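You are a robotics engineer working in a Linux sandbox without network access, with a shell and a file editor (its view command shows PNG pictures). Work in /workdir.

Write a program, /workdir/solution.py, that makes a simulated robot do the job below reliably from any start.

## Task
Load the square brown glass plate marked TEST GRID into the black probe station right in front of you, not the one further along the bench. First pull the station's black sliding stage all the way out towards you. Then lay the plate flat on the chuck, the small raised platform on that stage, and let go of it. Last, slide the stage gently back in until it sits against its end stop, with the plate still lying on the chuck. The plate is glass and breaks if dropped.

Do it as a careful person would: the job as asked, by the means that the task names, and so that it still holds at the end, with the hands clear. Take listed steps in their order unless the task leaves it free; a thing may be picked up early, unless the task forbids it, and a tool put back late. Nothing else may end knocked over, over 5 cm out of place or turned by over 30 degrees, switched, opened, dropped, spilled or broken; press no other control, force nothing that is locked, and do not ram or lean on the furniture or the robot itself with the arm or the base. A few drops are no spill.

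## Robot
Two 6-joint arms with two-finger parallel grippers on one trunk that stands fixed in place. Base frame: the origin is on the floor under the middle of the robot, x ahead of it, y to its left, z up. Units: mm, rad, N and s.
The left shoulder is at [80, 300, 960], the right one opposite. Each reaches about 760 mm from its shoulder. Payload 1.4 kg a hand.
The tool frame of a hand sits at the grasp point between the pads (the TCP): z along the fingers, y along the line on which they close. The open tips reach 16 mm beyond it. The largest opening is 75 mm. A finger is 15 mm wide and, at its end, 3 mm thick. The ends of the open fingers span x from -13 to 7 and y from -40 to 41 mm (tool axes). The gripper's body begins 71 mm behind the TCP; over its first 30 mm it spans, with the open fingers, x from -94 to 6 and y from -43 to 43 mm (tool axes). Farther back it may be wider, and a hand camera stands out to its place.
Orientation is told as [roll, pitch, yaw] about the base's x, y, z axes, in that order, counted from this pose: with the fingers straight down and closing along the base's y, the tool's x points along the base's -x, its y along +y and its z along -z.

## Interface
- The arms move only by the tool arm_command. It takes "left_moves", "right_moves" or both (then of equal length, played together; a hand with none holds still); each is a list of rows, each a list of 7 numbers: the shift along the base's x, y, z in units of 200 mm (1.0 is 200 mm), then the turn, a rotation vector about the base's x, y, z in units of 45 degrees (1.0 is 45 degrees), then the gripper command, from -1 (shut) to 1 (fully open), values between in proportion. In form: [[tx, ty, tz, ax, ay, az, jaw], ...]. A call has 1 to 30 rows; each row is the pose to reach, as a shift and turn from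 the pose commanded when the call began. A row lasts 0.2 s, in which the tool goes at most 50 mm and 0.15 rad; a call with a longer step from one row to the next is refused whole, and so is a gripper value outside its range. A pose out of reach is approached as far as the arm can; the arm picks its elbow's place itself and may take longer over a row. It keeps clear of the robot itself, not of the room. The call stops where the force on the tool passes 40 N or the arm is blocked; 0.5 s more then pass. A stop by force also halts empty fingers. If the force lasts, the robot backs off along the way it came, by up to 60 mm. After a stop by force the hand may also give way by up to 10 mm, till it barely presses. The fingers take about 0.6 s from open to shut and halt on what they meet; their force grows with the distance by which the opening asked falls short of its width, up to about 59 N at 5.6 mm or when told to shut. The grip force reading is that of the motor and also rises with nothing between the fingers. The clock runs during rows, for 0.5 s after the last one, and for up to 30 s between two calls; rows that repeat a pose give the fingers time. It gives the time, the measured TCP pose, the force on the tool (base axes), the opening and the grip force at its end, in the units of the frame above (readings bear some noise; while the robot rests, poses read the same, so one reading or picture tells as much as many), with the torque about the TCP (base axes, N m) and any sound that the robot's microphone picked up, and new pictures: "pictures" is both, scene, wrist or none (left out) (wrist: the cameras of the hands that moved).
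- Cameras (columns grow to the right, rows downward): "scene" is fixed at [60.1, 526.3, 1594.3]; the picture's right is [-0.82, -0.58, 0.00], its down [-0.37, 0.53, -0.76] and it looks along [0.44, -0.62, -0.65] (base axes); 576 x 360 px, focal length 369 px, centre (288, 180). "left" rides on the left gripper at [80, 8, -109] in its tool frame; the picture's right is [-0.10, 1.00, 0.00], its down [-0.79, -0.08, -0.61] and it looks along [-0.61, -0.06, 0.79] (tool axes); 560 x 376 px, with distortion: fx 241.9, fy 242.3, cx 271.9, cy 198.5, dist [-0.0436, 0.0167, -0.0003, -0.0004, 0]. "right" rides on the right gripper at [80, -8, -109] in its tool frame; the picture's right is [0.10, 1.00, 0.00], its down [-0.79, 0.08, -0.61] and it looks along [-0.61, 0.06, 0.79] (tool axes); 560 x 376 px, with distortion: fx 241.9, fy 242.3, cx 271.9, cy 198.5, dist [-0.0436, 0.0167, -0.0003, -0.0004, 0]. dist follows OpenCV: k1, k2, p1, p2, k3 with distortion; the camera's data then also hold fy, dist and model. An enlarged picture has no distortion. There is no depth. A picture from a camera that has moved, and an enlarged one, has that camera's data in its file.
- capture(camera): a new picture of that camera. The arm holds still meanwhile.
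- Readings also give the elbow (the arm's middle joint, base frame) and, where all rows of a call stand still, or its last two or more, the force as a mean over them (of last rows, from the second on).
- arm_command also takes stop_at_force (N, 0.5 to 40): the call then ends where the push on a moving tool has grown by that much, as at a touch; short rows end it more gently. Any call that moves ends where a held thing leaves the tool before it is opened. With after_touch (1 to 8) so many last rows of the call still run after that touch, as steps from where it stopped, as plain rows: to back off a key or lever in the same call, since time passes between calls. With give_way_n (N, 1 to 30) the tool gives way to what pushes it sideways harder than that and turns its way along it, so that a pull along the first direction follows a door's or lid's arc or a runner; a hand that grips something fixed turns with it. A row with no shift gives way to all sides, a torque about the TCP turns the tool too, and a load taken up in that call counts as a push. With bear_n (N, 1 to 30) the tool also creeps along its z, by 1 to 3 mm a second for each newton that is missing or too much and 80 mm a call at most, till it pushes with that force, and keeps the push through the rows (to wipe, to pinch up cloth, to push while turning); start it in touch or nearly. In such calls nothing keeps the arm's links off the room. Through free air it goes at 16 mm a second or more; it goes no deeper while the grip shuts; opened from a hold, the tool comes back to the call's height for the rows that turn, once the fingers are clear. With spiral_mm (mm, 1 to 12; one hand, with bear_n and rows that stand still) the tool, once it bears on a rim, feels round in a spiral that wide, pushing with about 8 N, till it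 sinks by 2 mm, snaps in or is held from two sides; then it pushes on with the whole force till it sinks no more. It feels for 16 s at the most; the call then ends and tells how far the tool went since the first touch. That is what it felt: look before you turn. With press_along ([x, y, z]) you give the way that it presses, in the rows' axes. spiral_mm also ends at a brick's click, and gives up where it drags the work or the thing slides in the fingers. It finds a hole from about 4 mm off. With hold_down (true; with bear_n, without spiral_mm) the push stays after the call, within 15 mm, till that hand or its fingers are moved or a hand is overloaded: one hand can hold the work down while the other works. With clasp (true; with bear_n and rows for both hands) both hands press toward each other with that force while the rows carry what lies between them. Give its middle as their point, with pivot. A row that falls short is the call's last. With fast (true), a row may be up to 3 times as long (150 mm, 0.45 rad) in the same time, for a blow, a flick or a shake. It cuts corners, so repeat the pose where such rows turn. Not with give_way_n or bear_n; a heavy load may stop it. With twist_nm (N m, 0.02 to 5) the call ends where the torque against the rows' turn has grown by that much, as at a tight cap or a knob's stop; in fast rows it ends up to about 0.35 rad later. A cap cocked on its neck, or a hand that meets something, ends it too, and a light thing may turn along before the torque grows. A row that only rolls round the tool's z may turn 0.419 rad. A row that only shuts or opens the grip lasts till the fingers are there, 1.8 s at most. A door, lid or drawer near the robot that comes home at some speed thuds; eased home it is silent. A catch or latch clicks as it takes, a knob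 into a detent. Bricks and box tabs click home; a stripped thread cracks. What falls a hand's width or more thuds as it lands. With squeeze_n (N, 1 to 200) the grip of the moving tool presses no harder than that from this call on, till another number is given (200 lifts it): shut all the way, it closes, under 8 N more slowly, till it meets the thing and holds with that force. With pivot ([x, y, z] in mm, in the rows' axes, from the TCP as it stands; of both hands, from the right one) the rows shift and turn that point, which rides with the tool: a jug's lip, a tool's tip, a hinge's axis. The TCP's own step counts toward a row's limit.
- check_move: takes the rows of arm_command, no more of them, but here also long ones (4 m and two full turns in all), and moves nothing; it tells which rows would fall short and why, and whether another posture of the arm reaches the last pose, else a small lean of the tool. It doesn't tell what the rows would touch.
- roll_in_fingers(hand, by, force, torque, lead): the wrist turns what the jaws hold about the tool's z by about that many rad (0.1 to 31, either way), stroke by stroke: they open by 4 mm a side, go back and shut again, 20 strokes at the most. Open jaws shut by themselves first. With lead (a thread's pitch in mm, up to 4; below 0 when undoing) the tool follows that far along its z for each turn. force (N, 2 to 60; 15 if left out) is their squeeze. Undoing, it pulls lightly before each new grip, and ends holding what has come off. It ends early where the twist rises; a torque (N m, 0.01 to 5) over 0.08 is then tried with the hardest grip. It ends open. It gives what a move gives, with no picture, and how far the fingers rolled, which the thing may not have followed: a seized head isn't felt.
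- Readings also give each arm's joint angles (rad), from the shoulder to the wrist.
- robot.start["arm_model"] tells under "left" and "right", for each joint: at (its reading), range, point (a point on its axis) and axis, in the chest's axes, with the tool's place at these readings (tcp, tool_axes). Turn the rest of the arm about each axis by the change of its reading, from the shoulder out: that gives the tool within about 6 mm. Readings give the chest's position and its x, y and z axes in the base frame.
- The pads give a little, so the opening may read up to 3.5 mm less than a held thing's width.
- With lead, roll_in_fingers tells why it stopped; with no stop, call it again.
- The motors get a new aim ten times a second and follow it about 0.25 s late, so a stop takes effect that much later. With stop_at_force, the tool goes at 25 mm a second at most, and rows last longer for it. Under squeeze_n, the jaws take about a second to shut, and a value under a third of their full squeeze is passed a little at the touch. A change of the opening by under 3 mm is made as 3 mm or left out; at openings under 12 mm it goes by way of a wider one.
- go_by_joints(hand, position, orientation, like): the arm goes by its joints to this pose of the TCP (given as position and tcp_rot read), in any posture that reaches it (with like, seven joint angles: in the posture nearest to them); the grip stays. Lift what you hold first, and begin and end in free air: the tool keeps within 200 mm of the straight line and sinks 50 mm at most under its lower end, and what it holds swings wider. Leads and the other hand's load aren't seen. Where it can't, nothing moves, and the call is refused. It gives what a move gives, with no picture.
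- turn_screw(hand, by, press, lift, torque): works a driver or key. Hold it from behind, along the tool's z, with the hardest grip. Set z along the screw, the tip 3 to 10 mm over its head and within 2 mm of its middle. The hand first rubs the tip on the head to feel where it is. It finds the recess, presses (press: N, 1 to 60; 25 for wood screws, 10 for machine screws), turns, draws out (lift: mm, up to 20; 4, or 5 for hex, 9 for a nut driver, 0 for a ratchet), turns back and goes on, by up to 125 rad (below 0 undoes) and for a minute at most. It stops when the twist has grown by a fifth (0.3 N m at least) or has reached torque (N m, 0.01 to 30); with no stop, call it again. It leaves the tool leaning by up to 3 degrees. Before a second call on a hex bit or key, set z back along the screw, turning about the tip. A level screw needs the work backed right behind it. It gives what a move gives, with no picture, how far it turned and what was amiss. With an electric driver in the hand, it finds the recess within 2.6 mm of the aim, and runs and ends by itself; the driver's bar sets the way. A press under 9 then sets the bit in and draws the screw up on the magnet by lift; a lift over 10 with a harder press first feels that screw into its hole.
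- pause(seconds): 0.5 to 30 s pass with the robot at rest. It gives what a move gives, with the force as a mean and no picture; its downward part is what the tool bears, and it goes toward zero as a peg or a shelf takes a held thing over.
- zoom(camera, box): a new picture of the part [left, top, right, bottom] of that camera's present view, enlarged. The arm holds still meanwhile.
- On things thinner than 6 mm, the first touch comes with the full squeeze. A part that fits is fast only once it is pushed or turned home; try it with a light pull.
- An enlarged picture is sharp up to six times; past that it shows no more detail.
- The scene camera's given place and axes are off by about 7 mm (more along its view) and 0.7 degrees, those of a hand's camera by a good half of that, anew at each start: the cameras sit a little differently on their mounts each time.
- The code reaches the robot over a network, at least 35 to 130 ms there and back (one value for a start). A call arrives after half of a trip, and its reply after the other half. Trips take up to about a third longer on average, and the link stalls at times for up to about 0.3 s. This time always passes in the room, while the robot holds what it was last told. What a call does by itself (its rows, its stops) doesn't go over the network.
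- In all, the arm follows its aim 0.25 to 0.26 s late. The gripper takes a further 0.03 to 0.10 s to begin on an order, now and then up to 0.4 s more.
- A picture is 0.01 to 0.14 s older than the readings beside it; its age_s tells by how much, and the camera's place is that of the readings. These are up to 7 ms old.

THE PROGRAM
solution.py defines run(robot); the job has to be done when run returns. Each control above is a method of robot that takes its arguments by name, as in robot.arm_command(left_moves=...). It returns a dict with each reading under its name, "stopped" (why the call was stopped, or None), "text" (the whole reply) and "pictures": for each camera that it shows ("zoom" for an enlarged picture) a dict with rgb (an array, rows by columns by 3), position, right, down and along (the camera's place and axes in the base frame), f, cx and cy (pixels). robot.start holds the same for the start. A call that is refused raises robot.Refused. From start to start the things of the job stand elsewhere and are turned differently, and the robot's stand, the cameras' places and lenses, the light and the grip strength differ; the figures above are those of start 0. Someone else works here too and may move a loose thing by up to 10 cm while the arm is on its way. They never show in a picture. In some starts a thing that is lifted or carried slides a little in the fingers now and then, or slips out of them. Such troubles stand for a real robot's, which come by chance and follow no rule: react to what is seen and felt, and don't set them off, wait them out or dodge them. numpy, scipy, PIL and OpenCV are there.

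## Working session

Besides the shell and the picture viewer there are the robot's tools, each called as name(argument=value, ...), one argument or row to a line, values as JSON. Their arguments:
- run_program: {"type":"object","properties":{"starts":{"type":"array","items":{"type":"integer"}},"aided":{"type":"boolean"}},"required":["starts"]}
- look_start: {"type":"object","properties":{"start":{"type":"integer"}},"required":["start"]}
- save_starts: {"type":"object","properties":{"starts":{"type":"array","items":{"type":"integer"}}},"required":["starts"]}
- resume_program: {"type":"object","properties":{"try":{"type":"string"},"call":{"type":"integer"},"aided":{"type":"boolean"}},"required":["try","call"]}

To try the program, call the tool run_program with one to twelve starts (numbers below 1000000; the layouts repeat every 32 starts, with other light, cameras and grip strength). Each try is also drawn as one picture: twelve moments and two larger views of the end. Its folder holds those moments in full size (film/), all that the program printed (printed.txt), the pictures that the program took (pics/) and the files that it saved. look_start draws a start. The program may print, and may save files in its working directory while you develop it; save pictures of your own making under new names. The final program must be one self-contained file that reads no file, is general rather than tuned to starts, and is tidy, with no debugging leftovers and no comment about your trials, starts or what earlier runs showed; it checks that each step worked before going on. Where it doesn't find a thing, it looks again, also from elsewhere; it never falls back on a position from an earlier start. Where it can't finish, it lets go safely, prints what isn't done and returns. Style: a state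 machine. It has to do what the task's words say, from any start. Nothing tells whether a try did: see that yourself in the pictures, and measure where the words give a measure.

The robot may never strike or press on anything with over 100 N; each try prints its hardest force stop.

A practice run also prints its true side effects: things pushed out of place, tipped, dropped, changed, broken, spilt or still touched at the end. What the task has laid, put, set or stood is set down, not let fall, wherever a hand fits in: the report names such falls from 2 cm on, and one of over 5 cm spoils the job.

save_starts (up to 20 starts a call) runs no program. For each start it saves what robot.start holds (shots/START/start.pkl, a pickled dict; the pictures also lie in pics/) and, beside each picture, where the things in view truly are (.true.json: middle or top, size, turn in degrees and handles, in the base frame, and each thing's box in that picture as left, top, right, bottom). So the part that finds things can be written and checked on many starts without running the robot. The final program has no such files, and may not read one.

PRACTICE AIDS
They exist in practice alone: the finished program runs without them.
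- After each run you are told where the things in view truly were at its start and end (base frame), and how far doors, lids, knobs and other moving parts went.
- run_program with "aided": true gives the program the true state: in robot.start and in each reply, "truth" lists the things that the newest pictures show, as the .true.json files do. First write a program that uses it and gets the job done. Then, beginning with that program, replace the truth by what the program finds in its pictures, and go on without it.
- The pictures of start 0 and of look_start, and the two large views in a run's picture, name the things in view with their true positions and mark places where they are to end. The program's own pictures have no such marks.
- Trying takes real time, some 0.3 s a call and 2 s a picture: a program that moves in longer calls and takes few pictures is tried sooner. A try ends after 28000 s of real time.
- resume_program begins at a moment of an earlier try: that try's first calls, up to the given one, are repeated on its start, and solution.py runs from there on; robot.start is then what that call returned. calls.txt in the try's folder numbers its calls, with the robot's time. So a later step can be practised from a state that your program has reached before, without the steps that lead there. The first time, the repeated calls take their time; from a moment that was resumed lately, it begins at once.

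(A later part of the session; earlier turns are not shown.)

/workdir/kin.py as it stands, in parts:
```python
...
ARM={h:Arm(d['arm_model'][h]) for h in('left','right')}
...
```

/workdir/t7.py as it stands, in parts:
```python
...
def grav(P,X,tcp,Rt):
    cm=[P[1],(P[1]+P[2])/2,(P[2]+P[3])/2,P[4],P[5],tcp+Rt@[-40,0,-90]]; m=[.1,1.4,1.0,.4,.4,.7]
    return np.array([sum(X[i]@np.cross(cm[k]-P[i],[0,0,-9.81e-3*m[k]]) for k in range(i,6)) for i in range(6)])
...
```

```bash
mkdir -p /workdir/src; cd /workdir/src; cat > a_geom.py <<'EOF'
"""Load the TEST GRID plate into the probe station.

The printed grid on the plate serves as a target that shows how far each arm's
readings are off. With that known, the left hand pulls the stage out, the right
hand slides the plate part way over the bench's edge, and the left hand takes
it by a corner, lays it on the chuck and slides the stage home.

Units are mm, rad and N; angles named in degrees are said to be so.
"""
import cv2
import numpy as np
from scipy.optimize import least_squares
from scipy.spatial import cKDTree
from scipy.spatial.transform import Rotation
from scipy.special import erf

UP = np.array([0.0, 0.0, 1.0])

# The plate. Its frame lies in the middle of the top face, the text towards -y.
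PLATE_SIDE = 127.0
PLATE_THICK = 2.0
PLATE_REACH = PLATE_SIDE / np.sqrt(2)
GRID_PITCH = 9.16
GRID_SHIFT = np.array([0.0, 3.5])
GRID_CELLS = {(i, j) for i in range(10) for j in range(10) if np.hypot(i - 4.5, j - 4.5) < 5}


class Trouble(Exception):
    """A step did not work."""


# ---------------------------------------------------------------- geometry

def pose(position, axes=np.eye(3)):
    T = np.eye(4)
    T[:3, :3], T[:3, 3] = axes, position
    return T


def carry(T, points):
    return np.asarray(points, float) @ T[:3, :3].T + T[:3, 3]


def turn(vector):
    return cv2.Rodrigues(np.asarray(vector, float))[0]


def turn_of(R):
    return Rotation.from_matrix(R).as_rotvec()


def level_pose(position, yaw):
    return pose(position, turn(UP * yaw))


def yaw_of(vector):
    return np.arctan2(vector[1], vector[0])


def heading(yaw):
    return np.array([np.cos(yaw), np.sin(yaw), 0.0])


def wrap(angle, period=2 * np.pi):
    return (angle + period / 2) % period - period / 2


def shifted(T, by):
    return pose(T[:3, 3] + by, T[:3, :3])


def difference(A, B):
    """Shift and turn, in the base's axes, that lead from pose B to pose A."""
    return np.r_[A[:3, 3] - B[:3, 3], turn_of(A[:3, :3] @ B[:3, :3].T)]


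def stepped(T, step):
    return pose(T[:3, 3] + step[:3], turn(step[3:]) @ T[:3, :3])


def hand_axes(yaw, dip, roll):
    """Tool axes from degrees: the fingers' heading, their dip below level, and a
    roll that is 0 with the camera underneath and 90 with the camera on the left."""
    lean = Rotation.from_euler('ZYX', [yaw, dip, roll], degrees=True).as_matrix()
    return lean @ np.array([[0.0, 0, 1], [0, 1, 0], [-1, 0, 0]])


def plate_corners(plate):
    return carry(plate, [PLATE_REACH * heading(np.pi / 4 + k * np.pi / 2) for k in range(4)])


EOF
cat > b_vision.py <<'EOF'
# ------------------------------------------------------------------ vision

class View:
    """A picture, with the pose that the robot gave for it and the corrected one."""

    def __init__(self, picture, source):
        self.source = source
        self.joints = source.joints()
        u, _, vt = np.linalg.svd(np.array([picture[k] for k in ('right', 'down', 'along')], float).T)
        self.given = pose(picture['position'], u @ vt)
        self.rgb = np.asarray(picture['rgb'])
        self.gray = self.rgb.astype(np.float32).mean(2)
        self.focal = np.array([picture['f'], picture.get('fy', picture['f'])])
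        self.centre = np.array([picture['cx'], picture['cy']]) - 0.5
        self.radial = np.array(picture['dist'][:2]) if 'dist' in picture else np.zeros(2)

    @property
    def pose(self):
        return self.source.camera_pose(self, self.source.errors)

    def stretch(self, x):
        r2 = np.minimum((x * x).sum(-1, keepdims=True), 4)
        return 1 + self.radial[0] * r2 + self.radial[1] * r2 * r2

    def pixels(self, in_camera):
        x = in_camera[..., :2] / np.maximum(in_camera[..., 2:], 1e-3)
        return x * self.stretch(x) * self.focal + self.centre

    def slopes(self, pixels):
        bent = x = (pixels - self.centre) / self.focal
        for _ in range(8):
            x = bent / self.stretch(x)
        return x

    def project(self, points):
        return self.pixels(carry(np.linalg.inv(self.pose), points))

    def read(self, pixels, image=None):
        """Brightness at a 2-D array of pixels; not a number outside the picture."""
        u = np.clip(pixels, -9, 9999).astype(np.float32)
        return cv2.remap(self.gray if image is None else image, u[..., 0], u[..., 1],
                         cv2.INTER_LINEAR, borderValue=np.nan)

    def sample(self, points, blur=0.0):
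        image = cv2.GaussianBlur(self.gray, (0, 0), blur) if blur else None
        return self.read(self.project(points), image)


def level_grid(centre, half, step):
    x, y = np.meshgrid(*(centre[k] + np.arange(-half[k], half[k], step) for k in (0, 1)))
    return np.dstack([x, y, np.full_like(x, centre[2])])


def best_peaks(score, apart, count):
    score, found = score.copy(), []
    for _ in range(count):
        row, col = np.unravel_index(np.argmax(score), score.shape)
        found.append((row, col, score[row, col]))
        score[max(row - apart, 0):row + apart + 1, max(col - apart, 0):col + apart + 1] = -np.inf
    return found


def plate_candidates(view, centre, half):
    """Places on the bench that look like a dark square with a lighter disc in it."""
    step = 2.5
    grid = level_grid(centre, np.add(half, 100), step)
    top = view.sample(grid, blur=0.8)
    top = np.where(np.isfinite(top), top, np.nanmedian(top) if np.isfinite(top).any() else 0)
    x, y = np.meshgrid(*[np.arange(-36, 37) * step] * 2)
    score = -1.0
    for angle in np.radians(np.arange(0, 90, 15)):
        a, b = x * np.cos(angle) + y * np.sin(angle), y * np.cos(angle) - x * np.sin(angle)
        model = np.where(np.maximum(abs(a), abs(b)) < PLATE_SIDE / 2, 0.2, 1.0)
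        model[np.hypot(x, y) < 5 * GRID_PITCH] = 0.55
        match = cv2.matchTemplate(top.astype(np.float32), model.astype(np.float32), cv2.TM_CCOEFF_NORMED)
        score = np.maximum(score, match)
    return [grid[row + 36, col + 36] for row, col, value in best_peaks(score, 24, 3) if value > 0.25]


def cell_holes(top, step):
    """Dark spots with a bright ring round them, in a view from above."""
    known = np.isfinite(top)
    image = cv2.GaussianBlur(np.where(known, top, 0).astype(np.float32), (0, 0), 0.45 / step)
    ring = np.inf
    for angle in np.arange(20) * np.pi / 10:
        move = np.c_[np.eye(2), heading(angle)[:2] * 2.8 / step]
        ring = np.minimum(ring, cv2.warpAffine(image, move, image.shape[::-1]))
    score = (ring - image) / (ring + 15) * known
    near = cv2.getStructuringElement(cv2.MORPH_ELLIPSE, (int(12.5 / step) | 1,) * 2)
    peak = (score == cv2.dilate(score, near)) & (score > 0.06)
    return np.argwhere(peak)[np.argsort(-score[peak])[:400], ::-1].astype(float)


def grow_lattice(points, tree, seed, pitch):
    """The points that form a square lattice with the seed: {(i, j): index}."""
    distance, index = tree.query(points[seed], 5)
    arms = points[index[1:]] - points[seed]
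    area = arms[0, 0] * arms[:, 1] - arms[0, 1] * arms[:, 0]
    found = {}
    if not 0.6 * pitch < distance[1] < 1.4 * pitch or area.max() < 0.5 * pitch ** 2:
        return found
    warp = np.vstack([np.c_[arms[0], arms[np.argmax(area / distance[1:] ** 2)], points[seed]], UP])
    for reach in (1, 2, 3, 5, 7, 9):
        cells = np.mgrid[-reach:reach + 1, -reach:reach + 1].reshape(2, -1).T.astype(float)
        miss, index = tree.query(cv2.perspectiveTransform(cells[None], warp)[0])
        cells, index = cells[miss < 0.2 * pitch], index[miss < 0.2 * pitch]
        if len(cells) < 6:
            break
        found = dict(zip(map(tuple, cells.astype(int)), index))
        if reach < 3:
            warp[:2] = np.linalg.lstsq(np.c_[cells, np.ones(len(cells))], points[index], rcond=None)[0].T
        else:
            warp = cv2.findHomography(cells, points[index])[0]
            if warp is None:
                break
    return found


def find_grid(points, pitch):
    """Pairs the points with cells of the printed grid: (places on the grid, indices) or None."""
    if len(points) < 30:
        return None
    tree = cKDTree(points)
    crowded = np.argsort([-len(n) for n in tree.query_ball_point(points, 2.6 * pitch)])
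    lattice = max((grow_lattice(points, tree, seed, pitch) for seed in crowded[:40:3]), key=len)
    votes = sorted((sum((i - a, j - b) in GRID_CELLS for i, j in lattice), a, b)
                   for a in range(-9, 1) for b in range(-9, 1))
    count, a, b = votes[-1]
    if count < 30 or count - votes[-2][0] < 2:
        return None
    inside = [(i, j) for i, j in lattice if (i - a, j - b) in GRID_CELLS]
    return (np.array(inside) - [a + 4.5, b + 4.5]) * GRID_PITCH, [lattice[cell] for cell in inside]


def flat(xy):
    return np.concatenate([xy, np.zeros_like(xy[..., :1])], -1)


def sharpen_cells(view, grid_pose, cells):
    """Pixels of the cells' middles, and how well each one looks like a cell."""
    patch = np.mgrid[-4.5:4.6:0.5, -4.5:4.6:0.5].reshape(2, -1).T

    def square(shift, half):
        return np.prod(erf(patch - shift + half) - erf(patch - shift - half), axis=1) / 4

    def cell(shift):
        return square(shift, 3.5) - square(shift, 1.6)

    basis = np.column_stack([cell(0)] + [(cell(d) - cell(-d)) / 0.1 for d in 0.05 * np.eye(2)]
                            + [np.ones(len(patch))])
    for _ in range(3):
        seen = np.nan_to_num(view.read(view.pixels(carry(grid_pose, flat(cells[:, None] + patch)))))
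        parts = seen @ np.linalg.pinv(basis).T
        cells = cells + np.clip(parts[:, 1:3] / np.maximum(parts[:, :1], 3), -1, 1)
    likeness = parts[:, 0] * basis[:, 0].std() / np.maximum(seen.std(1), 1e-3)
    return view.pixels(carry(grid_pose, flat(cells))), likeness


def fit_grid_pose(view, cells, pixels, start):
    def misfit(step):
        return (view.pixels(carry(stepped(start, step), flat(cells))) - pixels).ravel()

    fit = least_squares(misfit, np.zeros(6), loss='soft_l1', f_scale=0.3, x_scale=[1] * 3 + [0.01] * 3)
    return stepped(start, fit.x), np.median(abs(fit.fun))


def plate_in_camera(view, near):
    """Pose of the plate in the camera's frame, from its grid and its text, or None."""
    step = 0.4
    grid = level_grid(near, (130, 130), step)
    holes = cell_holes(view.sample(grid), step)
    match = find_grid(holes, GRID_PITCH / step)
    if match is None:
        return None
    cols, rows = holes[match[1]].astype(int).T
    pixels = view.project(grid[rows, cols])
    _, spin, shift = cv2.solvePnP(flat(match[0]), view.slopes(pixels), np.eye(3), None,
                                  flags=cv2.SOLVEPNP_IPPE)
    if not np.isfinite([spin, shift]).all():
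        return None
    found, _ = fit_grid_pose(view, match[0], pixels, pose(shift.ravel(), turn(spin)))
    cells = (np.array(sorted(GRID_CELLS)) - 4.5) * GRID_PITCH
    for _ in range(2):
        pixels, likeness = sharpen_cells(view, found, cells)
        good = likeness > 0.7
        if good.sum() < 35:
            return None
        found, misfit = fit_grid_pose(view, cells[good], pixels[good], found)
    if misfit > 0.4:
        return None
    strip = flat(np.dstack(np.meshgrid(np.arange(-36, 36, 0.7), np.arange(-62, -54, 1.0))))
    sides = [found @ level_pose([0, 0, 0], k * np.pi / 2) for k in range(4)]
    texts = [view.read(view.pixels(carry(side, strip))) for side in sides]
    busy = [np.nan_to_num(abs(text - cv2.blur(text, (9, 1)))).mean() for text in texts]
    if max(busy) < 2 * np.median(busy):
        return None
    return sides[int(np.argmax(busy))] @ pose(-flat(GRID_SHIFT))


EOF
cat > c_robot.py <<'EOF'
# --------------------------------------------------------- cameras and arms

class Camera:
    """A camera whose given pose is off by errors that Calibration works out."""

    def __init__(self, robot, name, spread):
        self.robot, self.name = robot, name
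        self.spread = np.array(spread, float)
        self.errors = np.zeros(len(spread))
        self.lens = robot.start['pictures'][name]

    def joints(self):
        return None

    def camera_pose(self, view, errors):
        return view.given @ pose(errors[:3], turn(errors[3:6]))

    def current(self):
        """The camera as it stands, for aiming; it takes no new picture."""
        return View(self.lens, self)

    def capture(self):
        return View(self.robot.capture(camera=self.name)['pictures'][self.name], self)

    def zoom(self, points, margin):
        """An enlarged picture of these points, or None where they are out of view."""
        view = self.current()
        pixels = view.project(points)
        depth = np.linalg.norm(np.mean(points, axis=0) - view.pose[:3, 3])
        pad = margin * view.focal[0] / depth
        size = view.gray.shape[::-1]
        low, high = np.clip(pixels.min(0) - pad, 0, size), np.clip(pixels.max(0) + pad, 0, size)
        if (high - low).min() < 12:
            return None
        box = [int(v) for v in np.r_[low, high]]
        return View(self.robot.zoom(camera=self.name, box=box)['pictures']['zoom'], self)


class Arm(Camera):
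    """An arm and the camera on it. Poses passed in and out are true ones: the
    offsets of the joints' readings (errors[6:]) are allowed for in here."""

    def __init__(self, robot, name, readings):
        super().__init__(robot, name, [4.0] * 3 + [0.006] * 3 + [0.012] * 3 + [0.03, 0.04, 0.07])
        self.readings = readings
        model = robot.start['arm_model'][name]
        chest = pose(robot.start['chest position'], np.array(robot.start['chest axes']).T)
        self.real = [k for k, axis in enumerate(model['axis']) if any(axis)]
        self.zero = np.array(model['at'])[self.real]
        self.limits = np.array(model['range'])[self.real]
        self.pivots = carry(chest, model['point'])[self.real]
        axes = np.array(model['axis'])[self.real] @ chest[:3, :3].T
        self.axes = axes / np.linalg.norm(axes, axis=1, keepdims=True)
        tool_axes = Rotation.from_matrix(np.array(model['tool_axes']).T).as_matrix()
        self.tool = chest @ pose(model['tcp'], tool_axes)
        self.aim = self.read_pose()
        self.mount = np.linalg.inv(self.aim) @ View(self.lens, self).given
        self.opening = FULL_OPENING

    def reading(self, what):
        return np.array(self.readings[self.name + '_' + what])

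    def joints(self):
        return self.reading('joint angles')[self.real]

    def read_pose(self):
        lean = Rotation.from_euler('xyz', self.reading('tcp_rot')).as_matrix()
        return pose(self.reading('position'), lean @ np.diag([-1.0, 1, -1]))

    def chain(self, joints):
        """The tool's pose at these joint angles, and the joints' pivots and axes."""
        T, pivots, axes = np.eye(4), [], []
        for pivot, axis, angle in zip(self.pivots, self.axes, joints - self.zero):
            pivots.append(carry(T, pivot))
            axes.append(T[:3, :3] @ axis)
            R = turn(axis * angle)
            T = T @ pose(pivot - R @ pivot, R)
        return T @ self.tool, np.array(pivots), np.array(axes)

    def correction(self, joints, errors):
        return self.chain(joints + errors[6:])[0] @ np.linalg.inv(self.chain(joints)[0])

    def camera_pose(self, view, errors):
        return self.correction(view.joints, errors) @ super().camera_pose(view, errors)

    def current(self):
        view = super().current()
        view.given = self.read_pose() @ self.mount
        return view

    @property
    def pose(self):
        return self.correction(self.joints(), self.errors) @ self.read_pose()

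    def solve(self, target, joints):
        """True joint angles for the target, sought from the given ones, or None."""
        for _ in range(40):
            T, pivots, axes = self.chain(joints)
            miss = difference(target, T) * [1, 1, 1, 200, 200, 200]
            if np.linalg.norm(miss) < 0.02:
                return joints
            J = np.vstack([np.cross(axes, T[:3, 3] - pivots).T, 200 * axes.T])
            step = np.linalg.solve(J.T @ J + 4 * np.eye(6), J.T @ miss)
            joints = joints + step / max(1, abs(step).max() / 0.3)
            joints = np.clip(joints, *(self.limits + self.errors[6:, None]).T)
        return None

    def room(self, joints):
        """How far the nearest joint is from its end."""
        if joints is None:
            return -1.0
        read = joints - self.errors[6:]
        return min((read - self.limits[:, 0]).min(), (self.limits[:, 1] - read).min())

    def room_at(self, target):
        return self.room(self.solve(target, self.zero))

    def plan(self, targets, speed=180.0, spin=0.55):
        """Aims, one a row, along straight lines through the targets; None if out of reach."""
        joints = self.solve(self.aim, self.joints())
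        joints = (self.joints() if joints is None else joints) + self.errors[6:]
        here, aims = self.chain(joints)[0], []
        for target in targets:
            way = difference(target, here)
            seconds = max(np.linalg.norm(way[:3]) / speed, np.linalg.norm(way[3:]) / spin)
            rows = max(1, int(np.ceil(seconds / ROW_TIME)))
            for row in range(1, rows + 1):
                joints = self.solve(stepped(here, way * row / rows), joints)
                if joints is None:
                    return None
                aims.append(self.chain(joints - self.errors[6:])[0])
            here = target
        return aims

    def play(self, aims, **options):
        """Sends the aims; tells why the robot stopped early, or None."""
        jaw = 2 * self.opening / FULL_OPENING - 1
        for first in range(0, len(aims), 30):
            batch = aims[first:first + 30]
            rows = [[float(v) for v in difference(aim, self.aim) / ROW_UNITS] + [jaw] for aim in batch]
            reply = self.robot.arm_command(**{self.name + '_moves': rows}, **options)
            self.readings.update(reply)
            stop = reply['stopped'] or next((key for key in reply if 'out of reach' in key), None)
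            self.aim = self.read_pose() if stop else batch[-1]
            if stop:
                return stop
        return None

    def move(self, *targets, speed=180.0, spin=0.55, **options):
        aims = self.plan(targets, speed, spin)
        if aims is None:
            raise Trouble('the %s hand cannot reach its next pose' % self.name)
        stop = self.play(aims + aims[-1:], **options)
        if stop:
            raise Trouble('the %s hand was stopped: %s' % (self.name, stop))

    def nudge(self, step, speed=60.0, **options):
        """Moves the aim by a small shift and turn."""
        seconds = max(np.linalg.norm(step[:3]) / speed, np.linalg.norm(step[3:]) / 0.4)
        rows = max(1, int(np.ceil(seconds / ROW_TIME)))
        return self.play([stepped(self.aim, step * row / rows) for row in range(1, rows + 1)], **options)

    def settle(self, target, within=1.0, lean=0.006, tries=6):
        """Works against the joints' friction till the tool is at the target."""
        for _ in range(tries):
            miss = difference(target, self.pose)
            if np.linalg.norm(miss[:3]) < within and np.linalg.norm(miss[3:]) < lean:
                break
            self.nudge(miss)
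        return np.linalg.norm(difference(target, self.pose)[:3])

    def grip(self, opening, **options):
        self.opening = opening
        return self.play([self.aim] * 3, **options)

    def looking_at(self, point, axes, distance, off=12.0):
        """The tool's pose that puts the point into the part of the picture clear of the fingers."""
        sight = axes @ turn([0, -np.radians(off), 0])[:, 2]
        return pose(point - distance * sight - axes @ self.mount[:3, 3], axes)


class Calibration:
    """Errors of the arms and cameras, from sightings of the plate lying level on the bench."""

    def __init__(self, cameras):
        self.cameras = cameras
        self.sightings = []
        self.places = []
        self.height = None

    def add(self, view, in_camera):
        self.sightings.append((view, in_camera))
        self.places.append(self.places[-1] if self.places else 0)

    def fit(self, places):
        """Least squares, with sighting k showing the plate at its place number places[k]."""
        cuts = np.cumsum([len(camera.errors) for camera in self.cameras])
        spread = np.concatenate([camera.spread for camera in self.cameras])

        def misfit(scaled):
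            errors = dict(zip(self.cameras, np.split(scaled * spread, cuts)))
            plates = [view.source.camera_pose(view, errors[view.source]) @ seen for view, seen in self.sightings]
            height = np.mean([plate[2, 3] for plate in plates])
            rows = []
            for place in sorted(set(places)):
                group = [plate for plate, k in zip(plates, places) if k == place]
                middle = np.mean([plate[:3, 3] for plate in group], axis=0)
                mean = level_pose([*middle[:2], height], yaw_of(sum(plate[:3, 0] for plate in group)))
                rows += [difference(plate, mean) / SIGHTING_NOISE for plate in group]
            return np.r_[np.ravel(rows), scaled], height

        start = np.concatenate([camera.errors for camera in self.cameras]) / spread
        fit = least_squares(lambda scaled: misfit(scaled)[0], start, method='lm', xtol=1e-3, ftol=1e-3)
        return dict(cost=2 * fit.cost, errors=np.split(fit.x * spread, cuts), places=places,
                    height=misfit(fit.x)[1], worst=abs(fit.fun).max())

    def update(self):
        best = self.fit(self.places)
        for camera, errors in zip(self.cameras, best['errors']):
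            camera.errors = errors
        self.places, self.height = best['places'], best['height']
        return best


FULL_OPENING = 75.0
ROW_TIME = 0.2
ROW_UNITS = np.array([200.0] * 3 + [np.pi / 4] * 3)
SIGHTING_NOISE = np.array([0.7] * 3 + [0.002] * 3)
EOF
cd ..; cat > dbg.py <<'EOF'


# ---- development aids
import pickle as _pk
np.set_printoptions(precision=1, suppress=True, linewidth=200)
LOG = []
def note(*a):
    with open('notes.txt', 'a') as f:
        print(*a, file=f)
class Tap:
    def __init__(s, r): s._r = r; s.start = r.start; s.Refused = r.Refused; LOG.append(('start', {}, r.start))
    def __getattr__(s, n):
        f = getattr(s._r, n)
        def g(**k):
            o = f(**k); LOG.append((n, k, o)); return o
        return g
def dump(**extra):
    _pk.dump(dict(log=LOG, **extra), open('log.pkl', 'wb'))
EOF
cat > e3.py <<'EOF'
def look(cam, near, cal, margin=25):
    v = cam.zoom(plate_corners(pose(near)), margin)
    s = plate_in_camera(v, near) if v else None
    if s is None: note(cam.name, 'not seen'); return None
    cal.add(v, s); b = cal.update(); P = v.pose @ s
    note(cam.name, 'plate', P[:3, 3], np.degrees(yaw_of(P[:3, 0])).round(1), 'cost %.1f worst %.1f' % (b['cost'], b['worst']))
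    return P
def calib(robot):
    rd = dict(robot.start); L = Arm(robot, 'left', rd); R = Arm(robot, 'right', rd); S = Camera(robot, 'scene', [6] * 3 + [.01] * 3)
    cal = Calibration([L, R, S])
    R.move(pose([340, -300, 990], hand_axes(0, 80, 0)), pose([400, -300, 1090], hand_axes(0, 56, 0)))
    c = plate_candidates(R.capture(), [580, -280, 902], (150, 260)); note(c)
    P = look(R, c[0], cal); T = P[:3, 3]
    for o, d in [((0, 50, 80), 300), ((25, 45, 20), 320), ((-20, 45, -80), 320), ((0, 35, -20), 330)]:
        R.move(R.looking_at(T, hand_axes(*o), d)); look(R, T, cal)
    R.move(pose([330, -520, 1080], hand_axes(-20, 55, 0)))
    look(S, T, cal)
    L.move(pose([330, 280, 1000], hand_axes(0, 70, 0)), pose([380, 50, 1080], hand_axes(-30, 40, 0)))
    for o, d in [((-60, 35, -50), 380), ((-40, 35, 0), 380), ((-60, 30, 90), 360), ((-30, 30, 90), 360)]:
        L.move(L.looking_at(T, hand_axes(*o), d)); look(L, T, cal)
    return L, R, S, cal
VIEWS = []
def keep(v):
    VIEWS.append(dict(rgb=v.rgb, pose=v.pose, focal=v.focal, centre=v.centre, radial=v.radial, name=v.source.name))
def run(robot):
    robot = Tap(robot)
    try:
        L, R, S, cal = calib(robot)
        for a in (L, R, S): note(a.name, a.errors[:3], np.degrees(a.errors[3:]))
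        ch = np.array([t for t in robot.start['truth'] if 'chuck' in t['name']][0]['top'])
        box = lambda c, h: np.array([c + h * np.array([i, j, k]) for i in (-1, 1) for j in (-1, 1) for k in (-1, 1)])
        H = ch + [-100, 10, -103]
        for o, d in [((-10, 25, 90), 330), ((0, 45, 90), 400), ((-25, 10, 90), 330), ((15, 20, 90), 380)]:
            L.move(L.looking_at(H + [0, 0, 30], hand_axes(*o), d, 5)); keep(L.capture()); keep(L.zoom(box(H + [20, 0, 0], 40), 10)); keep(L.zoom(box(ch, 50), 10)); keep(L.zoom(box(H, 130), 0))
        L.move(pose([350, 280, 1100], hand_axes(0, 40, 60)))
        keep(S.capture()); keep(S.zoom(box(H + [30, 0, 40], 120), 0)); keep(S.zoom(box(H + [20, 0, 0], 50), 0))
        R.move(pose([350, -300, 1100], hand_axes(10, 40, 0)))
        for o, d in [((40, 25, -90), 380), ((20, 40, -90), 420), ((30, 40, 0), 450)]:
            R.move(R.looking_at(H + [0, 0, 30], hand_axes(*o), d, 5)); keep(R.capture()); keep(R.zoom(box(H + [20, 0, 0], 40), 10)); keep(R.zoom(box(ch, 50), 10)); keep(R.zoom(box(H, 130), 0))
        t0 = R.pose
        for dz in (-20, 20, 0):
            tg = shifted(t0, [dz / 2, 0, dz]); R.move(tg)
            for i in range(5):
                m = difference(tg, R.pose); note(dz, i, m[:3], np.degrees(m[3:]), R.reading('ft_force')); R.nudge(m)
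    finally:
        dump(views=VIEWS)
EOF
cat src/[abc]_*.py dbg.py e3.py > solution.py; python3 -c "import solution"
```

```text
(no output)
```

run_program(
  starts=[0,4],
  aided=true,
)

```text
start 0: the program crashed; ended at 38 s after 27 calls; force stops 0; side effects: none; picture: runs/007_start0/film.png
truly, at the start (base frame, mm): probe station 2 stage middle [759.0, 40.0, 1009.0], slid to 0.0 (shut 0.0, open 190.0); photomask middle [523.0, -277.0, 901.0], turned 50.0 degrees; probe station 2 chuck top [760.0, 40.0, 1105.0], turned -90.0 degrees; breakdown tester lead middle [511.0, 217.0, 918.0]; breakdown tester range knob middle [563.0, 350.0, 947.0], turned to 0.0 degrees (shut 0.0, open 180.0); breakdown tester run button middle [570.0, 398.0, 952.0], slid to -0.0 (shut 0.0, open 4.0); ohmmeter range knob middle [568.0, 350.0, 1047.0], turned to 0.0 degrees (shut 0.0, open 180.0); ohmmeter run button middle [575.0, 398.0, 1052.0], slid to -0.0 (shut 0.0, open 4.0); probe station 2 ring light switch middle [557.0, -87.0, 977.0], turned to -0.0 degrees (shut 0.0, open 50.0); ohmmeter power switch middle [567.0, 542.0, 1044.0], turned to -0.0 degrees (shut 0.0, open 50.0); breakdown tester middle [710.0, 410.0, 950.0], turned -90.0 degrees; ohmmeter middle [715.0, 410.0, 1050.0], turned -90.0 degrees; lab stool middle [570.0, -130.0, 333.0], turned -110.0 degrees
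truly, at the end (base frame, mm): probe station 2 stage middle [759.0, 40.0, 1009.0], slid to 0.0 (shut 0.0, open 190.0); photomask middle [523.0, -277.0, 901.0], turned 50.0 degrees; probe station 2 chuck top [760.0, 40.0, 1105.0], turned -90.0 degrees; probe station 2 ring light switch middle [557.0, -87.0, 977.0], turned to -0.0 degrees (shut 0.0, open 50.0); probe station 2 vacuum switch middle [557.0, 165.0, 977.0], turned to -0.0 degrees (shut 0.0, open 50.0); ohmmeter lead middle [528.0, 248.0, 981.0]; breakdown tester lead middle [511.0, 217.0, 918.0]; probe station 2 probe lift lever middle [785.0, 33.0, 1158.0], turned to 36.0 degrees (shut 0.0, open 36.0); ohmmeter range knob middle [568.0, 350.0, 1047.0], turned to 0.0 degrees (shut 0.0, open 180.0); computer mouse middle [570.0, -740.0, 919.0], turned -10.0 degrees; breakdown tester range knob middle [563.0, 350.0, 947.0], turned to 0.0 degrees (shut 0.0, open 180.0); ohmmeter run button middle [575.0, 398.0, 1052.0], slid to -0.0 (shut 0.0, open 4.0); breakdown tester run button middle [570.0, 398.0, 952.0], slid to -0.0 (shut 0.0, open 4.0); computer monitor middle [770.0, -465.0, 1133.0], turned -90.0 degrees; capacitance meter power switch middle [562.0, -833.0, 944.0], turned to -0.0 degrees (shut 0.0, open 50.0)
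truly, parts that move: probe station 2 stage slides from 0 (shut) to 190 (open) mm: 0 at the start, 0 to 0 on the way, 0 at the end; breakdown tester range knob turns from 0 (shut) to 180 (open) degrees: 0 at the start, 0 to 0 on the way, 0 at the end; breakdown tester run button slides from 0 (shut) to 4 (open) mm: -0 at the start, -0 to -0 on the way, -0 at the end; ohmmeter range knob turns from 0 (shut) to 180 (open) degrees: 0 at the start, 0 to 0 on the way, 0 at the end; ohmmeter run button slides from 0 (shut) to 4 (open) mm: -0 at the start, -0 to -0 on the way, -0 at the end; probe station 2 ring light switch turns from 0 (shut) to 50 (open) degrees: -0 at the start, -0 to -0 on the way, -0 at the end; ohmmeter power switch turns from 0 (shut) to 50 (open) degrees: -0 at the start, -0 to -0 on the way, -0 at the end; probe station 2 vacuum switch turns from 0 (shut) to 50 (open) degrees: -0 at the start, -0 to -0 on the way, -0 at the end
Traceback (most recent call last):
  File "solution.py", line 570, in run
    L.move(L.looking_at(H + [0, 0, 30], hand_axes(*o), d, 5)); keep(L.capture()); keep(L.zoom(box(H + [20, 0, 0], 40), 10)); keep(L.zoom(box(ch, 50), 10)); keep(L.zoom(box(H, 130), 0))
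    ~~~~~~^^^^^^^^^^^^^^^^^^^^^^^^^^^^^^^^^^^^^^^^^^^^^^^^^^^
  File "solution.py", line 442, in move
    raise Trouble('the %s hand cannot reach its next pose' % self.name)
<run_path>.Trouble: the left hand cannot reach its next pose

start 4: the program crashed; ended at 22 s after 14 calls; force stops 0; side effects: none; picture: runs/007_start4/film.png
truly, at the start (base frame, mm): probe station 2 stage middle [809.0, 40.0, 1009.0], slid to 0.0 (shut 0.0, open 190.0); photomask middle [625.0, -313.0, 901.0], turned 57.0 degrees; probe station 2 chuck top [810.0, 40.0, 1105.0], turned -90.0 degrees; breakdown tester lead middle [561.0, 217.0, 918.0]; ohmmeter lead middle [578.0, 248.0, 981.0]; probe station 2 vacuum switch middle [607.0, 165.0, 977.0], turned to -0.0 degrees (shut 0.0, open 50.0); probe station 2 ring light switch middle [607.0, -87.0, 977.0], turned to -0.0 degrees (shut 0.0, open 50.0); breakdown tester middle [760.0, 410.0, 950.0], turned -90.0 degrees; ohmmeter middle [765.0, 410.0, 1050.0], turned -90.0 degrees; lab stool middle [620.0, -130.0, 333.0], turned -110.0 degrees
truly, at the end (base frame, mm): probe station 2 stage middle [809.0, 40.0, 1009.0], slid to 0.0 (shut 0.0, open 190.0); photomask middle [625.0, -313.0, 901.0], turned 57.0 degrees; probe station 2 chuck top [810.0, 40.0, 1105.0], turned -90.0 degrees; probe station 2 vacuum switch middle [607.0, 165.0, 977.0], turned to -0.0 degrees (shut 0.0, open 50.0); probe station 2 ring light switch middle [607.0, -87.0, 977.0], turned to -0.0 degrees (shut 0.0, open 50.0); breakdown tester lead middle [561.0, 217.0, 918.0]; ohmmeter lead middle [578.0, 248.0, 981.0]; computer mouse middle [620.0, -740.0, 919.0], turned -10.0 degrees; capacitance meter power switch middle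 [612.0, -833.0, 944.0], turned to -0.0 degrees (shut 0.0, open 50.0)
truly, parts that move: probe station 2 stage slides from 0 (shut) to 190 (open) mm: 0 at the start, 0 to 0 on the way, 0 at the end; probe station 2 vacuum switch turns from 0 (shut) to 50 (open) degrees: -0 at the start, -0 to -0 on the way, -0 at the end; probe station 2 ring light switch turns from 0 (shut) to 50 (open) degrees: -0 at the start, -0 to -0 on the way, -0 at the end; capacitance meter power switch turns from 0 (shut) to 50 (open) degrees: -0 at the start, -0 to -0 on the way, -0 at the end
Traceback (most recent call last):
  File "solution.py", line 564, in run
    L, R, S, cal = calib(robot)
                   ~~~~~^^^^^^^
  File "solution.py", line 556, in calib
    L.move(L.looking_at(T, hand_axes(*o), d)); look(L, T, cal)
    ~~~~~~^^^^^^^^^^^^^^^^^^^^^^^^^^^^^^^^^^^
  File "solution.py", line 442, in move
    raise Trouble('the %s hand cannot reach its next pose' % self.name)
<run_path>.Trouble: the left hand cannot reach its next pose
```

```bash
cd /workdir; cat runs/007_start*/notes.txt; cat > off.py <<'EOF'
import pickle, numpy as np, types, glob
ns={}
def load(parts='abc'):
    src=''.join(open(f).read() for f in sorted(glob.glob('/workdir/src/[%s]_*.py'%parts)))
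    m=types.ModuleType('sol'); exec(compile(src,'sol','exec'),m.__dict__); return m
class Fake:
    def __init__(s,n=0): s.start=pickle.load(open(f'/workdir/shots/{n}/start.pkl','rb'))
def arms(m,n=0):
    r=Fake(n); rd=dict(r.start); return m.Arm(r,'left',rd),m.Arm(r,'right',rd)
np.set_printoptions(precision=2,suppress=True,linewidth=200)
EOF
python3 - <<'EOF'
s=open('/workdir/src/c_robot.py').read()
a=s.index("    def looking_at("); b=s.index("class Calibration")
s=s[:a]+'''    def looking_at(self, point, position, roll, off=12.0):
        """The pose at this position that shows the point clear of the fingers (roll, off: degrees)."""
        sight = turn([0, -np.radians(off), 0])[:, 2]

        def miss(angles):
            axes = hand_axes(*angles, roll)
            way = point - position - axes @ self.mount[:3, 3]
            return axes @ sight - way / np.linalg.norm(way)

        return pose(position, hand_axes(*least_squares(miss, [0.0, 30.0]).x, roll))


'''+s[b:]
open('/workdir/src/c_robot.py','w').write(s)
EOF
cat > t8.py <<'EOF'
from off import *
m=load(); L,R=arms(m)
def chk(A,views,targets):
    for p,roll in views:
        o=[];qs=[]
        for T in targets:
            P=A.looking_at(np.array(T,float),np.array(p,float),roll); q=A.solve(P,A.zero); o.append(A.room(q)); qs.append(q if q is not None else np.full(6,np.nan))
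        print(A.name,p,roll,np.array(o),'q',np.nanmean(qs,0))
PL=[[520,-130,902],[520,-280,902],[520,-420,902],[650,-230,902],[650,-420,902],[560,-500,902]]
chk(R,[([400,-300,1090],0),([400,-330,1070],70),([400,-400,1040],20),([400,-200,1040],-70),([370,-280,1010],-20),([410,-190,1060],0)],PL)
chk(L,[([380,-30,1080],-45),([370,-60,1070],10),([400,-40,1040],80),([330,-130,1020],90),([330,-130,1020],100),([420,50,1130],0)],PL)
ST=[[x,y,1040] for x in(690,740) for y in(-10,40,90)]
chk(L,[([420,80,1120],90),([420,0,1150],90),([400,150,1150],60),([420,40,1200],90),([440,40,1080],90),([440,40,1080],-90),([400,-30,1200],0)],ST)
chk(R,[([420,-150,1150],-90),([420,-100,1220],-90),([400,-100,1250],0)],ST)
EOF
python3 t8.py
```

```text
[array([ 527.5, -275. ,  902. ]), array([650., -75., 902.]), array([ 737.5, -517.5,  902. ])]
right plate [ 523.6 -280.5  898.3] 49.4 cost 0.1 worst 0.2
right plate [ 526.7 -279.9  899.9] 49.3 cost 1.1 worst 0.6
right plate [ 525.3 -278.4  901.9] 49.8 cost 2.6 worst 0.9
right plate [ 524.4 -277.6  901.3] 49.9 cost 5.6 worst 1.2
right plate [ 524.7 -278.8  901.3] 49.6 cost 10.0 worst 1.4
scene plate [ 523.8 -278.4  902.6] 49.7 cost 13.0 worst 1.4
left plate [ 523.4 -279.1  902.9] 49.7 cost 17.1 worst 1.4
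left plate [ 523.1 -279.3  904.1] 49.7 cost 27.8 worst 1.4
left plate [ 522.9 -279.2  903.9] 49.6 cost 30.8 worst 1.4
left plate [ 522.5 -279.5  903.9] 49.7 cost 34.0 worst 1.4
left [ 1.3  3.9 -2.4] [-0.3 -0.3 -0.2 -0.9  0.4 -0.1  0.5 -3.   0.2]
right [ 0.3  4.3 -0.9] [ 0.2 -0.1 -0.1 -0.1 -0.3 -0.   0.5  0.1 -1.1]
scene [-2.9  4.4  0.8] [ 0.5 -0.3  0.3]
[array([ 615. , -322.5,  902. ]), array([ 440., -105.,  902.]), array([692.5, -90. , 902. ])]
right plate [ 631.6 -323.4  906.6] 54.4 cost 0.4 worst 0.6
right plate [ 629.3 -312.1  904.8] 56.6 cost 2.2 worst 0.6
right plate [ 627.7 -308.3  905.1] 57.3 cost 4.3 worst 0.8
right plate [ 629.4 -306.8  901.6] 57.7 cost 7.9 worst 1.2
right plate [ 629.6 -307.9  901.1] 57.5 cost 9.9 worst 1.2
scene plate [ 630.8 -314.   898.4] 56.9 cost 16.5 worst 2.0
right [400, -300, 1090] 0 [0.2  0.44 0.37 0.81 0.8  0.41] q [ 0.04 -0.11  1.62  1.03  1.67  0.08]
right [400, -330, 1070] 70 [0.1  0.61 0.3  0.79 0.76 0.19] q [-0.22 -0.21  1.9   0.82  1.43  0.99]
right [400, -400, 1040] 20 [-1.    0.32  0.95  0.49  0.83  0.89] q [-0.47 -0.15  1.95  0.65  1.12 -0.16]
right [400, -200, 1040] -70 [ 0.58  0.6  -1.    0.87  0.41 -1.  ] q [ 0.57 -0.06  1.89  0.74  2.12 -0.6 ]
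right [370, -280, 1010] -20 [0.59 0.63 0.56 0.47 0.6  0.4 ] q [ 0.22 -0.41  2.35  0.38  1.88 -0.09]
right [410, -190, 1060] 0 [ 0.73  0.37 -1.    1.01  0.42 -1.  ] q [ 0.47 -0.03  1.69  0.9   2.08  0.58]
left [380, -30, 1080] -45 [0.81 1.07 0.87 1.22 1.13 0.85] q [0.63 0.08 1.71 0.37 1.23 0.6 ]
left [370, -60, 1070] 10 [0.7  1.09 1.17 1.16 1.22 1.18] q [ 0.86  0.11  1.65  0.38  1.54 -0.16]
left [400, -40, 1040] 80 [0.79 0.51 0.49 0.83 0.65 0.54] q [ 0.84  0.05  2.05 -0.05  1.47 -1.42]
left [330, -130, 1020] 90 [0.53 0.78 0.57 0.57 0.69 0.56] q [ 1.25  0.37  1.77 -0.01  2.14 -1.19]
left [330, -130, 1020] 100 [0.52 0.61 0.4  0.55 0.5  0.38] q [ 1.25  0.37  1.8  -0.05  2.15 -1.37]
left [420, 50, 1130] 0 [0.22 0.45 0.55 0.74 0.84 0.69] q [ 0.44  0.2   1.21  0.95  0.98 -0.51]
left [420, 80, 1120] 90 [0.66 0.77 0.63 0.68 0.75 0.58] q [ 0.89 -0.08  1.99  0.07  2.32 -1.28]
left [420, 0, 1150] 90 [ 0.65  0.51 -1.    0.58  0.46  0.26] q [ 1.04  0.44  1.1   0.86  2.6  -0.83]
left [400, 150, 1150] 60 [1.04 1.08 1.06 1.02 1.06 0.98] q [ 0.65 -0.38  1.98  0.36  1.89 -0.91]
left [420, 40, 1200] 90 [ 0.58  0.34 -1.    0.68  0.48  0.16] q [ 0.95  0.34  0.94  1.09  2.37 -0.94]
left [440, 40, 1080] 90 [0.64 0.62 0.41 0.64 0.57 0.4 ] q [ 0.95  0.19  1.98 -0.28  2.51 -1.31]
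left [440, 40, 1080] -90 [0.42 0.36 0.26 0.43 0.39 0.33] q [ 0.78 -0.05  2.32 -0.52  2.33  1.69]
left [400, -30, 1200] 0 [-1. -1. -1. -1. -1. -1.] q [nan nan nan nan nan nan]
right [420, -150, 1150] -90 [0.53 0.46 0.41 0.57 0.51 0.46] q [ 0.51 -0.43  2.13  0.2   1.57 -1.57]
right [420, -100, 1220] -90 [0.57 0.65 0.54 0.68 0.7  0.6 ] q [ 0.73 -0.08  1.39  0.82  1.88 -1.38]
right [400, -100, 1250] 0 [-1.    0.08  0.18  0.14  0.23  0.3 ] q [0.56 0.24 0.6  1.35 1.65 0.06]/workdir/t8.py:8: RuntimeWarning: Mean of empty slice
  print(A.name,p,roll,np.array(o),'q',np.nanmean(qs,0))
```

```bash
cd /workdir; cat > t9.py <<'EOF'
from off import *; import cv2
m=load()
class Src:
    errors=None; name='x'
    def joints(s): return None
    def camera_pose(s,v,e): return v.given
E={k:[] for k in range(4)}; off=[]
for run in('006_start0','006_start12','006_start13'):
    Lg=pickle.load(open(f'runs/{run}/log.pkl','rb')); t=[t for t in Lg[1]['truth'] if t['name']=='photomask'][0]
    for l in Lg:
        if l['tag']!='zoom': continue
        v=m.View(l['pictures']['zoom'],Src()); P=m.plate_in_camera(v,np.array(t['centre'])+[0,0,1.])
        if P is None: continue
        cam=np.linalg.inv(P)[:3,3]
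        for k in range(4):
            n=m.heading(k*np.pi/2); d=m.heading((k+1)*np.pi/2)
            if cam@n>55 or cam[2]/np.linalg.norm(cam)<.5: continue
            s=np.arange(58,69,.1); a=np.arange(-30,30,1.)
            I=v.read(v.pixels(m.carry(P,s[None,:,None]*n+a[:,None,None]*d)))
            if not np.isfinite(I).all(): continue
            p=I.mean(0)**2.2**0; lo,hi=p[:15].mean(),p[-15:].mean()
            if hi-lo<70: continue
            g=np.gradient(p); w=np.maximum(g-.3*g.max(),0); E[k].append((s*w).sum()/w.sum())
for k in E: print(k,len(E[k]),np.median(E[k]).round(2),np.std(E[k]).round(2))
EOF
python3 t9.py
```

```text
0 28 62.97 0.15
1 14 63.02 0.13
2 20 63.04 0.14
3 0 nan nan
numpy/_core/fromnumeric.py:3860: RuntimeWarning: Mean of empty slice.
  return _methods._mean(a, axis=axis, dtype=dtype,
numpy/_core/_methods.py:144: RuntimeWarning: invalid value encountered in scalar divide
  ret = ret.dtype.type(ret / rcount)
numpy/_core/_methods.py:222: RuntimeWarning: Degrees of freedom <= 0 for slice
  ret = _var(a, axis=axis, dtype=dtype, out=out, ddof=ddof,
numpy/_core/_methods.py:180: RuntimeWarning: invalid value encountered in divide
  arrmean = um.true_divide(arrmean, div, out=arrmean,
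numpy/_core/_methods.py:214: RuntimeWarning: invalid value encountered in scalar divide
  ret = ret.dtype.type(ret / rcount)
```

```bash
cd /workdir; cat > t7b.py <<'EOF'
exec(open('t7.py').read().split('for mode')[0])
TT={'006_start0':[523,-277,902],'006_start12':[528,-283,902],'006_start13':[582,-233,902]}
for d in D:
    P,X,tcp,Rt=axes(ARM[d['h']],d['q']); d['g']=grav(P,X,tcp,Rt); d['P']=P; d['X']=X
runs=sorted(TT)
def res(z,usegrav):
  out=[]; s=1+z[0]/100; G=z[1:7]*usegrav
  for j,run in enumerate(runs):
    x=z[7+28*j:7+28*(j+1)]; pl=x[:4]; T=np.array(TT[run],float)
    for d in D:
        if d['run']!=run: continue
        k=4+(d['h']=='left')*12; dq=x[k:k+6]+G*d['g']; cam=x[k+6:k+12]
        Rc=d['Rv']@Rot.from_rotvec(np.radians(cam[:3])).as_matrix(); pc=d['pv']+d['Rt']@cam[3:]
        for i in range(5,-1,-1):
            Ri=Rot.from_rotvec(d['X'][i]*np.radians(dq[i])).as_matrix(); Rc=Ri@Rc; pc=d['P'][i]+Ri@(pc-d['P'][i])
        Rz=Rot.from_euler('z',pl[3],degrees=True).as_matrix()
        out.append(np.r_[np.degrees(Rot.from_matrix(Rc@(Rz@d['Rc']).T).as_rotvec())/.1,(pc-(T+s*Rz@(d['pc']-T)+pl[:3]))/.5])
  pri=np.r_[5,[.5]*6,np.tile(np.r_[[.4,.4,.1,.3],np.tile(np.r_[[3]*6,[.3]*3,[3]*3],2)],3)]
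  return np.r_[np.ravel(out),z/pri]
for ug in(0,1):
  r=least_squares(res,np.zeros(91),args=(ug,),method='lm'); e=r.fun[:-91].reshape(-1,6)*[.1,.1,.1,.5,.5,.5]
  print('scale',r.x[0],'G',r.x[1:7]*10,'rms',e.std(0),'max',abs(e).max(0))
  for j in range(3):
    x=r.x[7+28*j:7+28*(j+1)]; print('  pl',x[:4]); print('   ',x[4:10],x[10:16]); print('   ',x[16:22],x[22:28])
EOF
python3 t7b.py
```

```text
scale 0.1607519883790944 G [0. 0. 0. 0. 0. 0.] rms [0.1  0.1  0.11 0.72 0.78 0.68] max [0.28 0.57 0.22 2.05 2.41 2.11]
  pl [ 0.81 -1.23  0.11 -0.27]
    [-0.06 -0.13  0.16  0.23  0.16 -1.02] [ 0.21 -0.07 -0.08 -3.06  0.63 -2.91]
    [-0.9   0.11  0.46  0.41 -2.94  0.19] [-0.25 -0.26 -0.24 -0.58  0.63 -2.76]
  pl [ 2.9  -0.47  0.02  0.09]
    [ 0.39  0.02  0.07 -0.81  0.12 -6.3 ] [ 0.03  0.13 -0.11 -2.59  5.41  6.57]
    [-0.    0.59 -0.12  0.6   0.34 -1.88] [ 0.02  0.01 -0.04 -2.02  1.51  2.49]
  pl [-2.06 -0.15 -0.02 -0.73]
    [ 0.11  0.5  -0.48  1.9   0.97  2.62] [-0.08  0.15  0.09 -0.03  2.51  0.88]
    [ 0.85  0.63 -0.69  2.34  2.78 -4.98] [-0.11 -0.01 -0.   -2.3   1.92  6.47]
scale 0.5159196998129422 G [ 0.    0.31  0.69  1.19 -1.65 -3.02] rms [0.09 0.1  0.11 0.69 0.8  0.66] max [0.29 0.54 0.22 2.07 2.52 1.93]
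  pl [ 0.78 -1.25  0.13 -0.27]
    [-0.06 -0.37 -0.26  0.19  0.15 -1.03] [ 0.19 -0.07 -0.08 -2.95  0.66 -3.53]
    [-0.9  -0.21  0.02  0.26 -2.93  0.19] [-0.27 -0.27 -0.25 -0.38  0.52 -3.96]
  pl [ 2.86 -0.48  0.04  0.1 ]
    [ 0.38 -0.23 -0.35 -0.85  0.11 -6.31] [-0.    0.13 -0.11 -2.49  5.42  5.96]
    [ 0.01  0.2  -0.49  0.45  0.36 -1.85] [-0.    0.01 -0.04 -1.83  1.54  1.6 ]
  pl [-2.02 -0.18 -0.01 -0.73]
    [ 0.1   0.21 -0.86  1.85  0.96  2.61] [-0.11  0.16  0.09  0.1   2.56  0.25]
    [ 0.85  0.25 -1.1   2.2   2.78 -4.98] [-0.13 -0.01  0.   -2.09  1.96  5.54]
```

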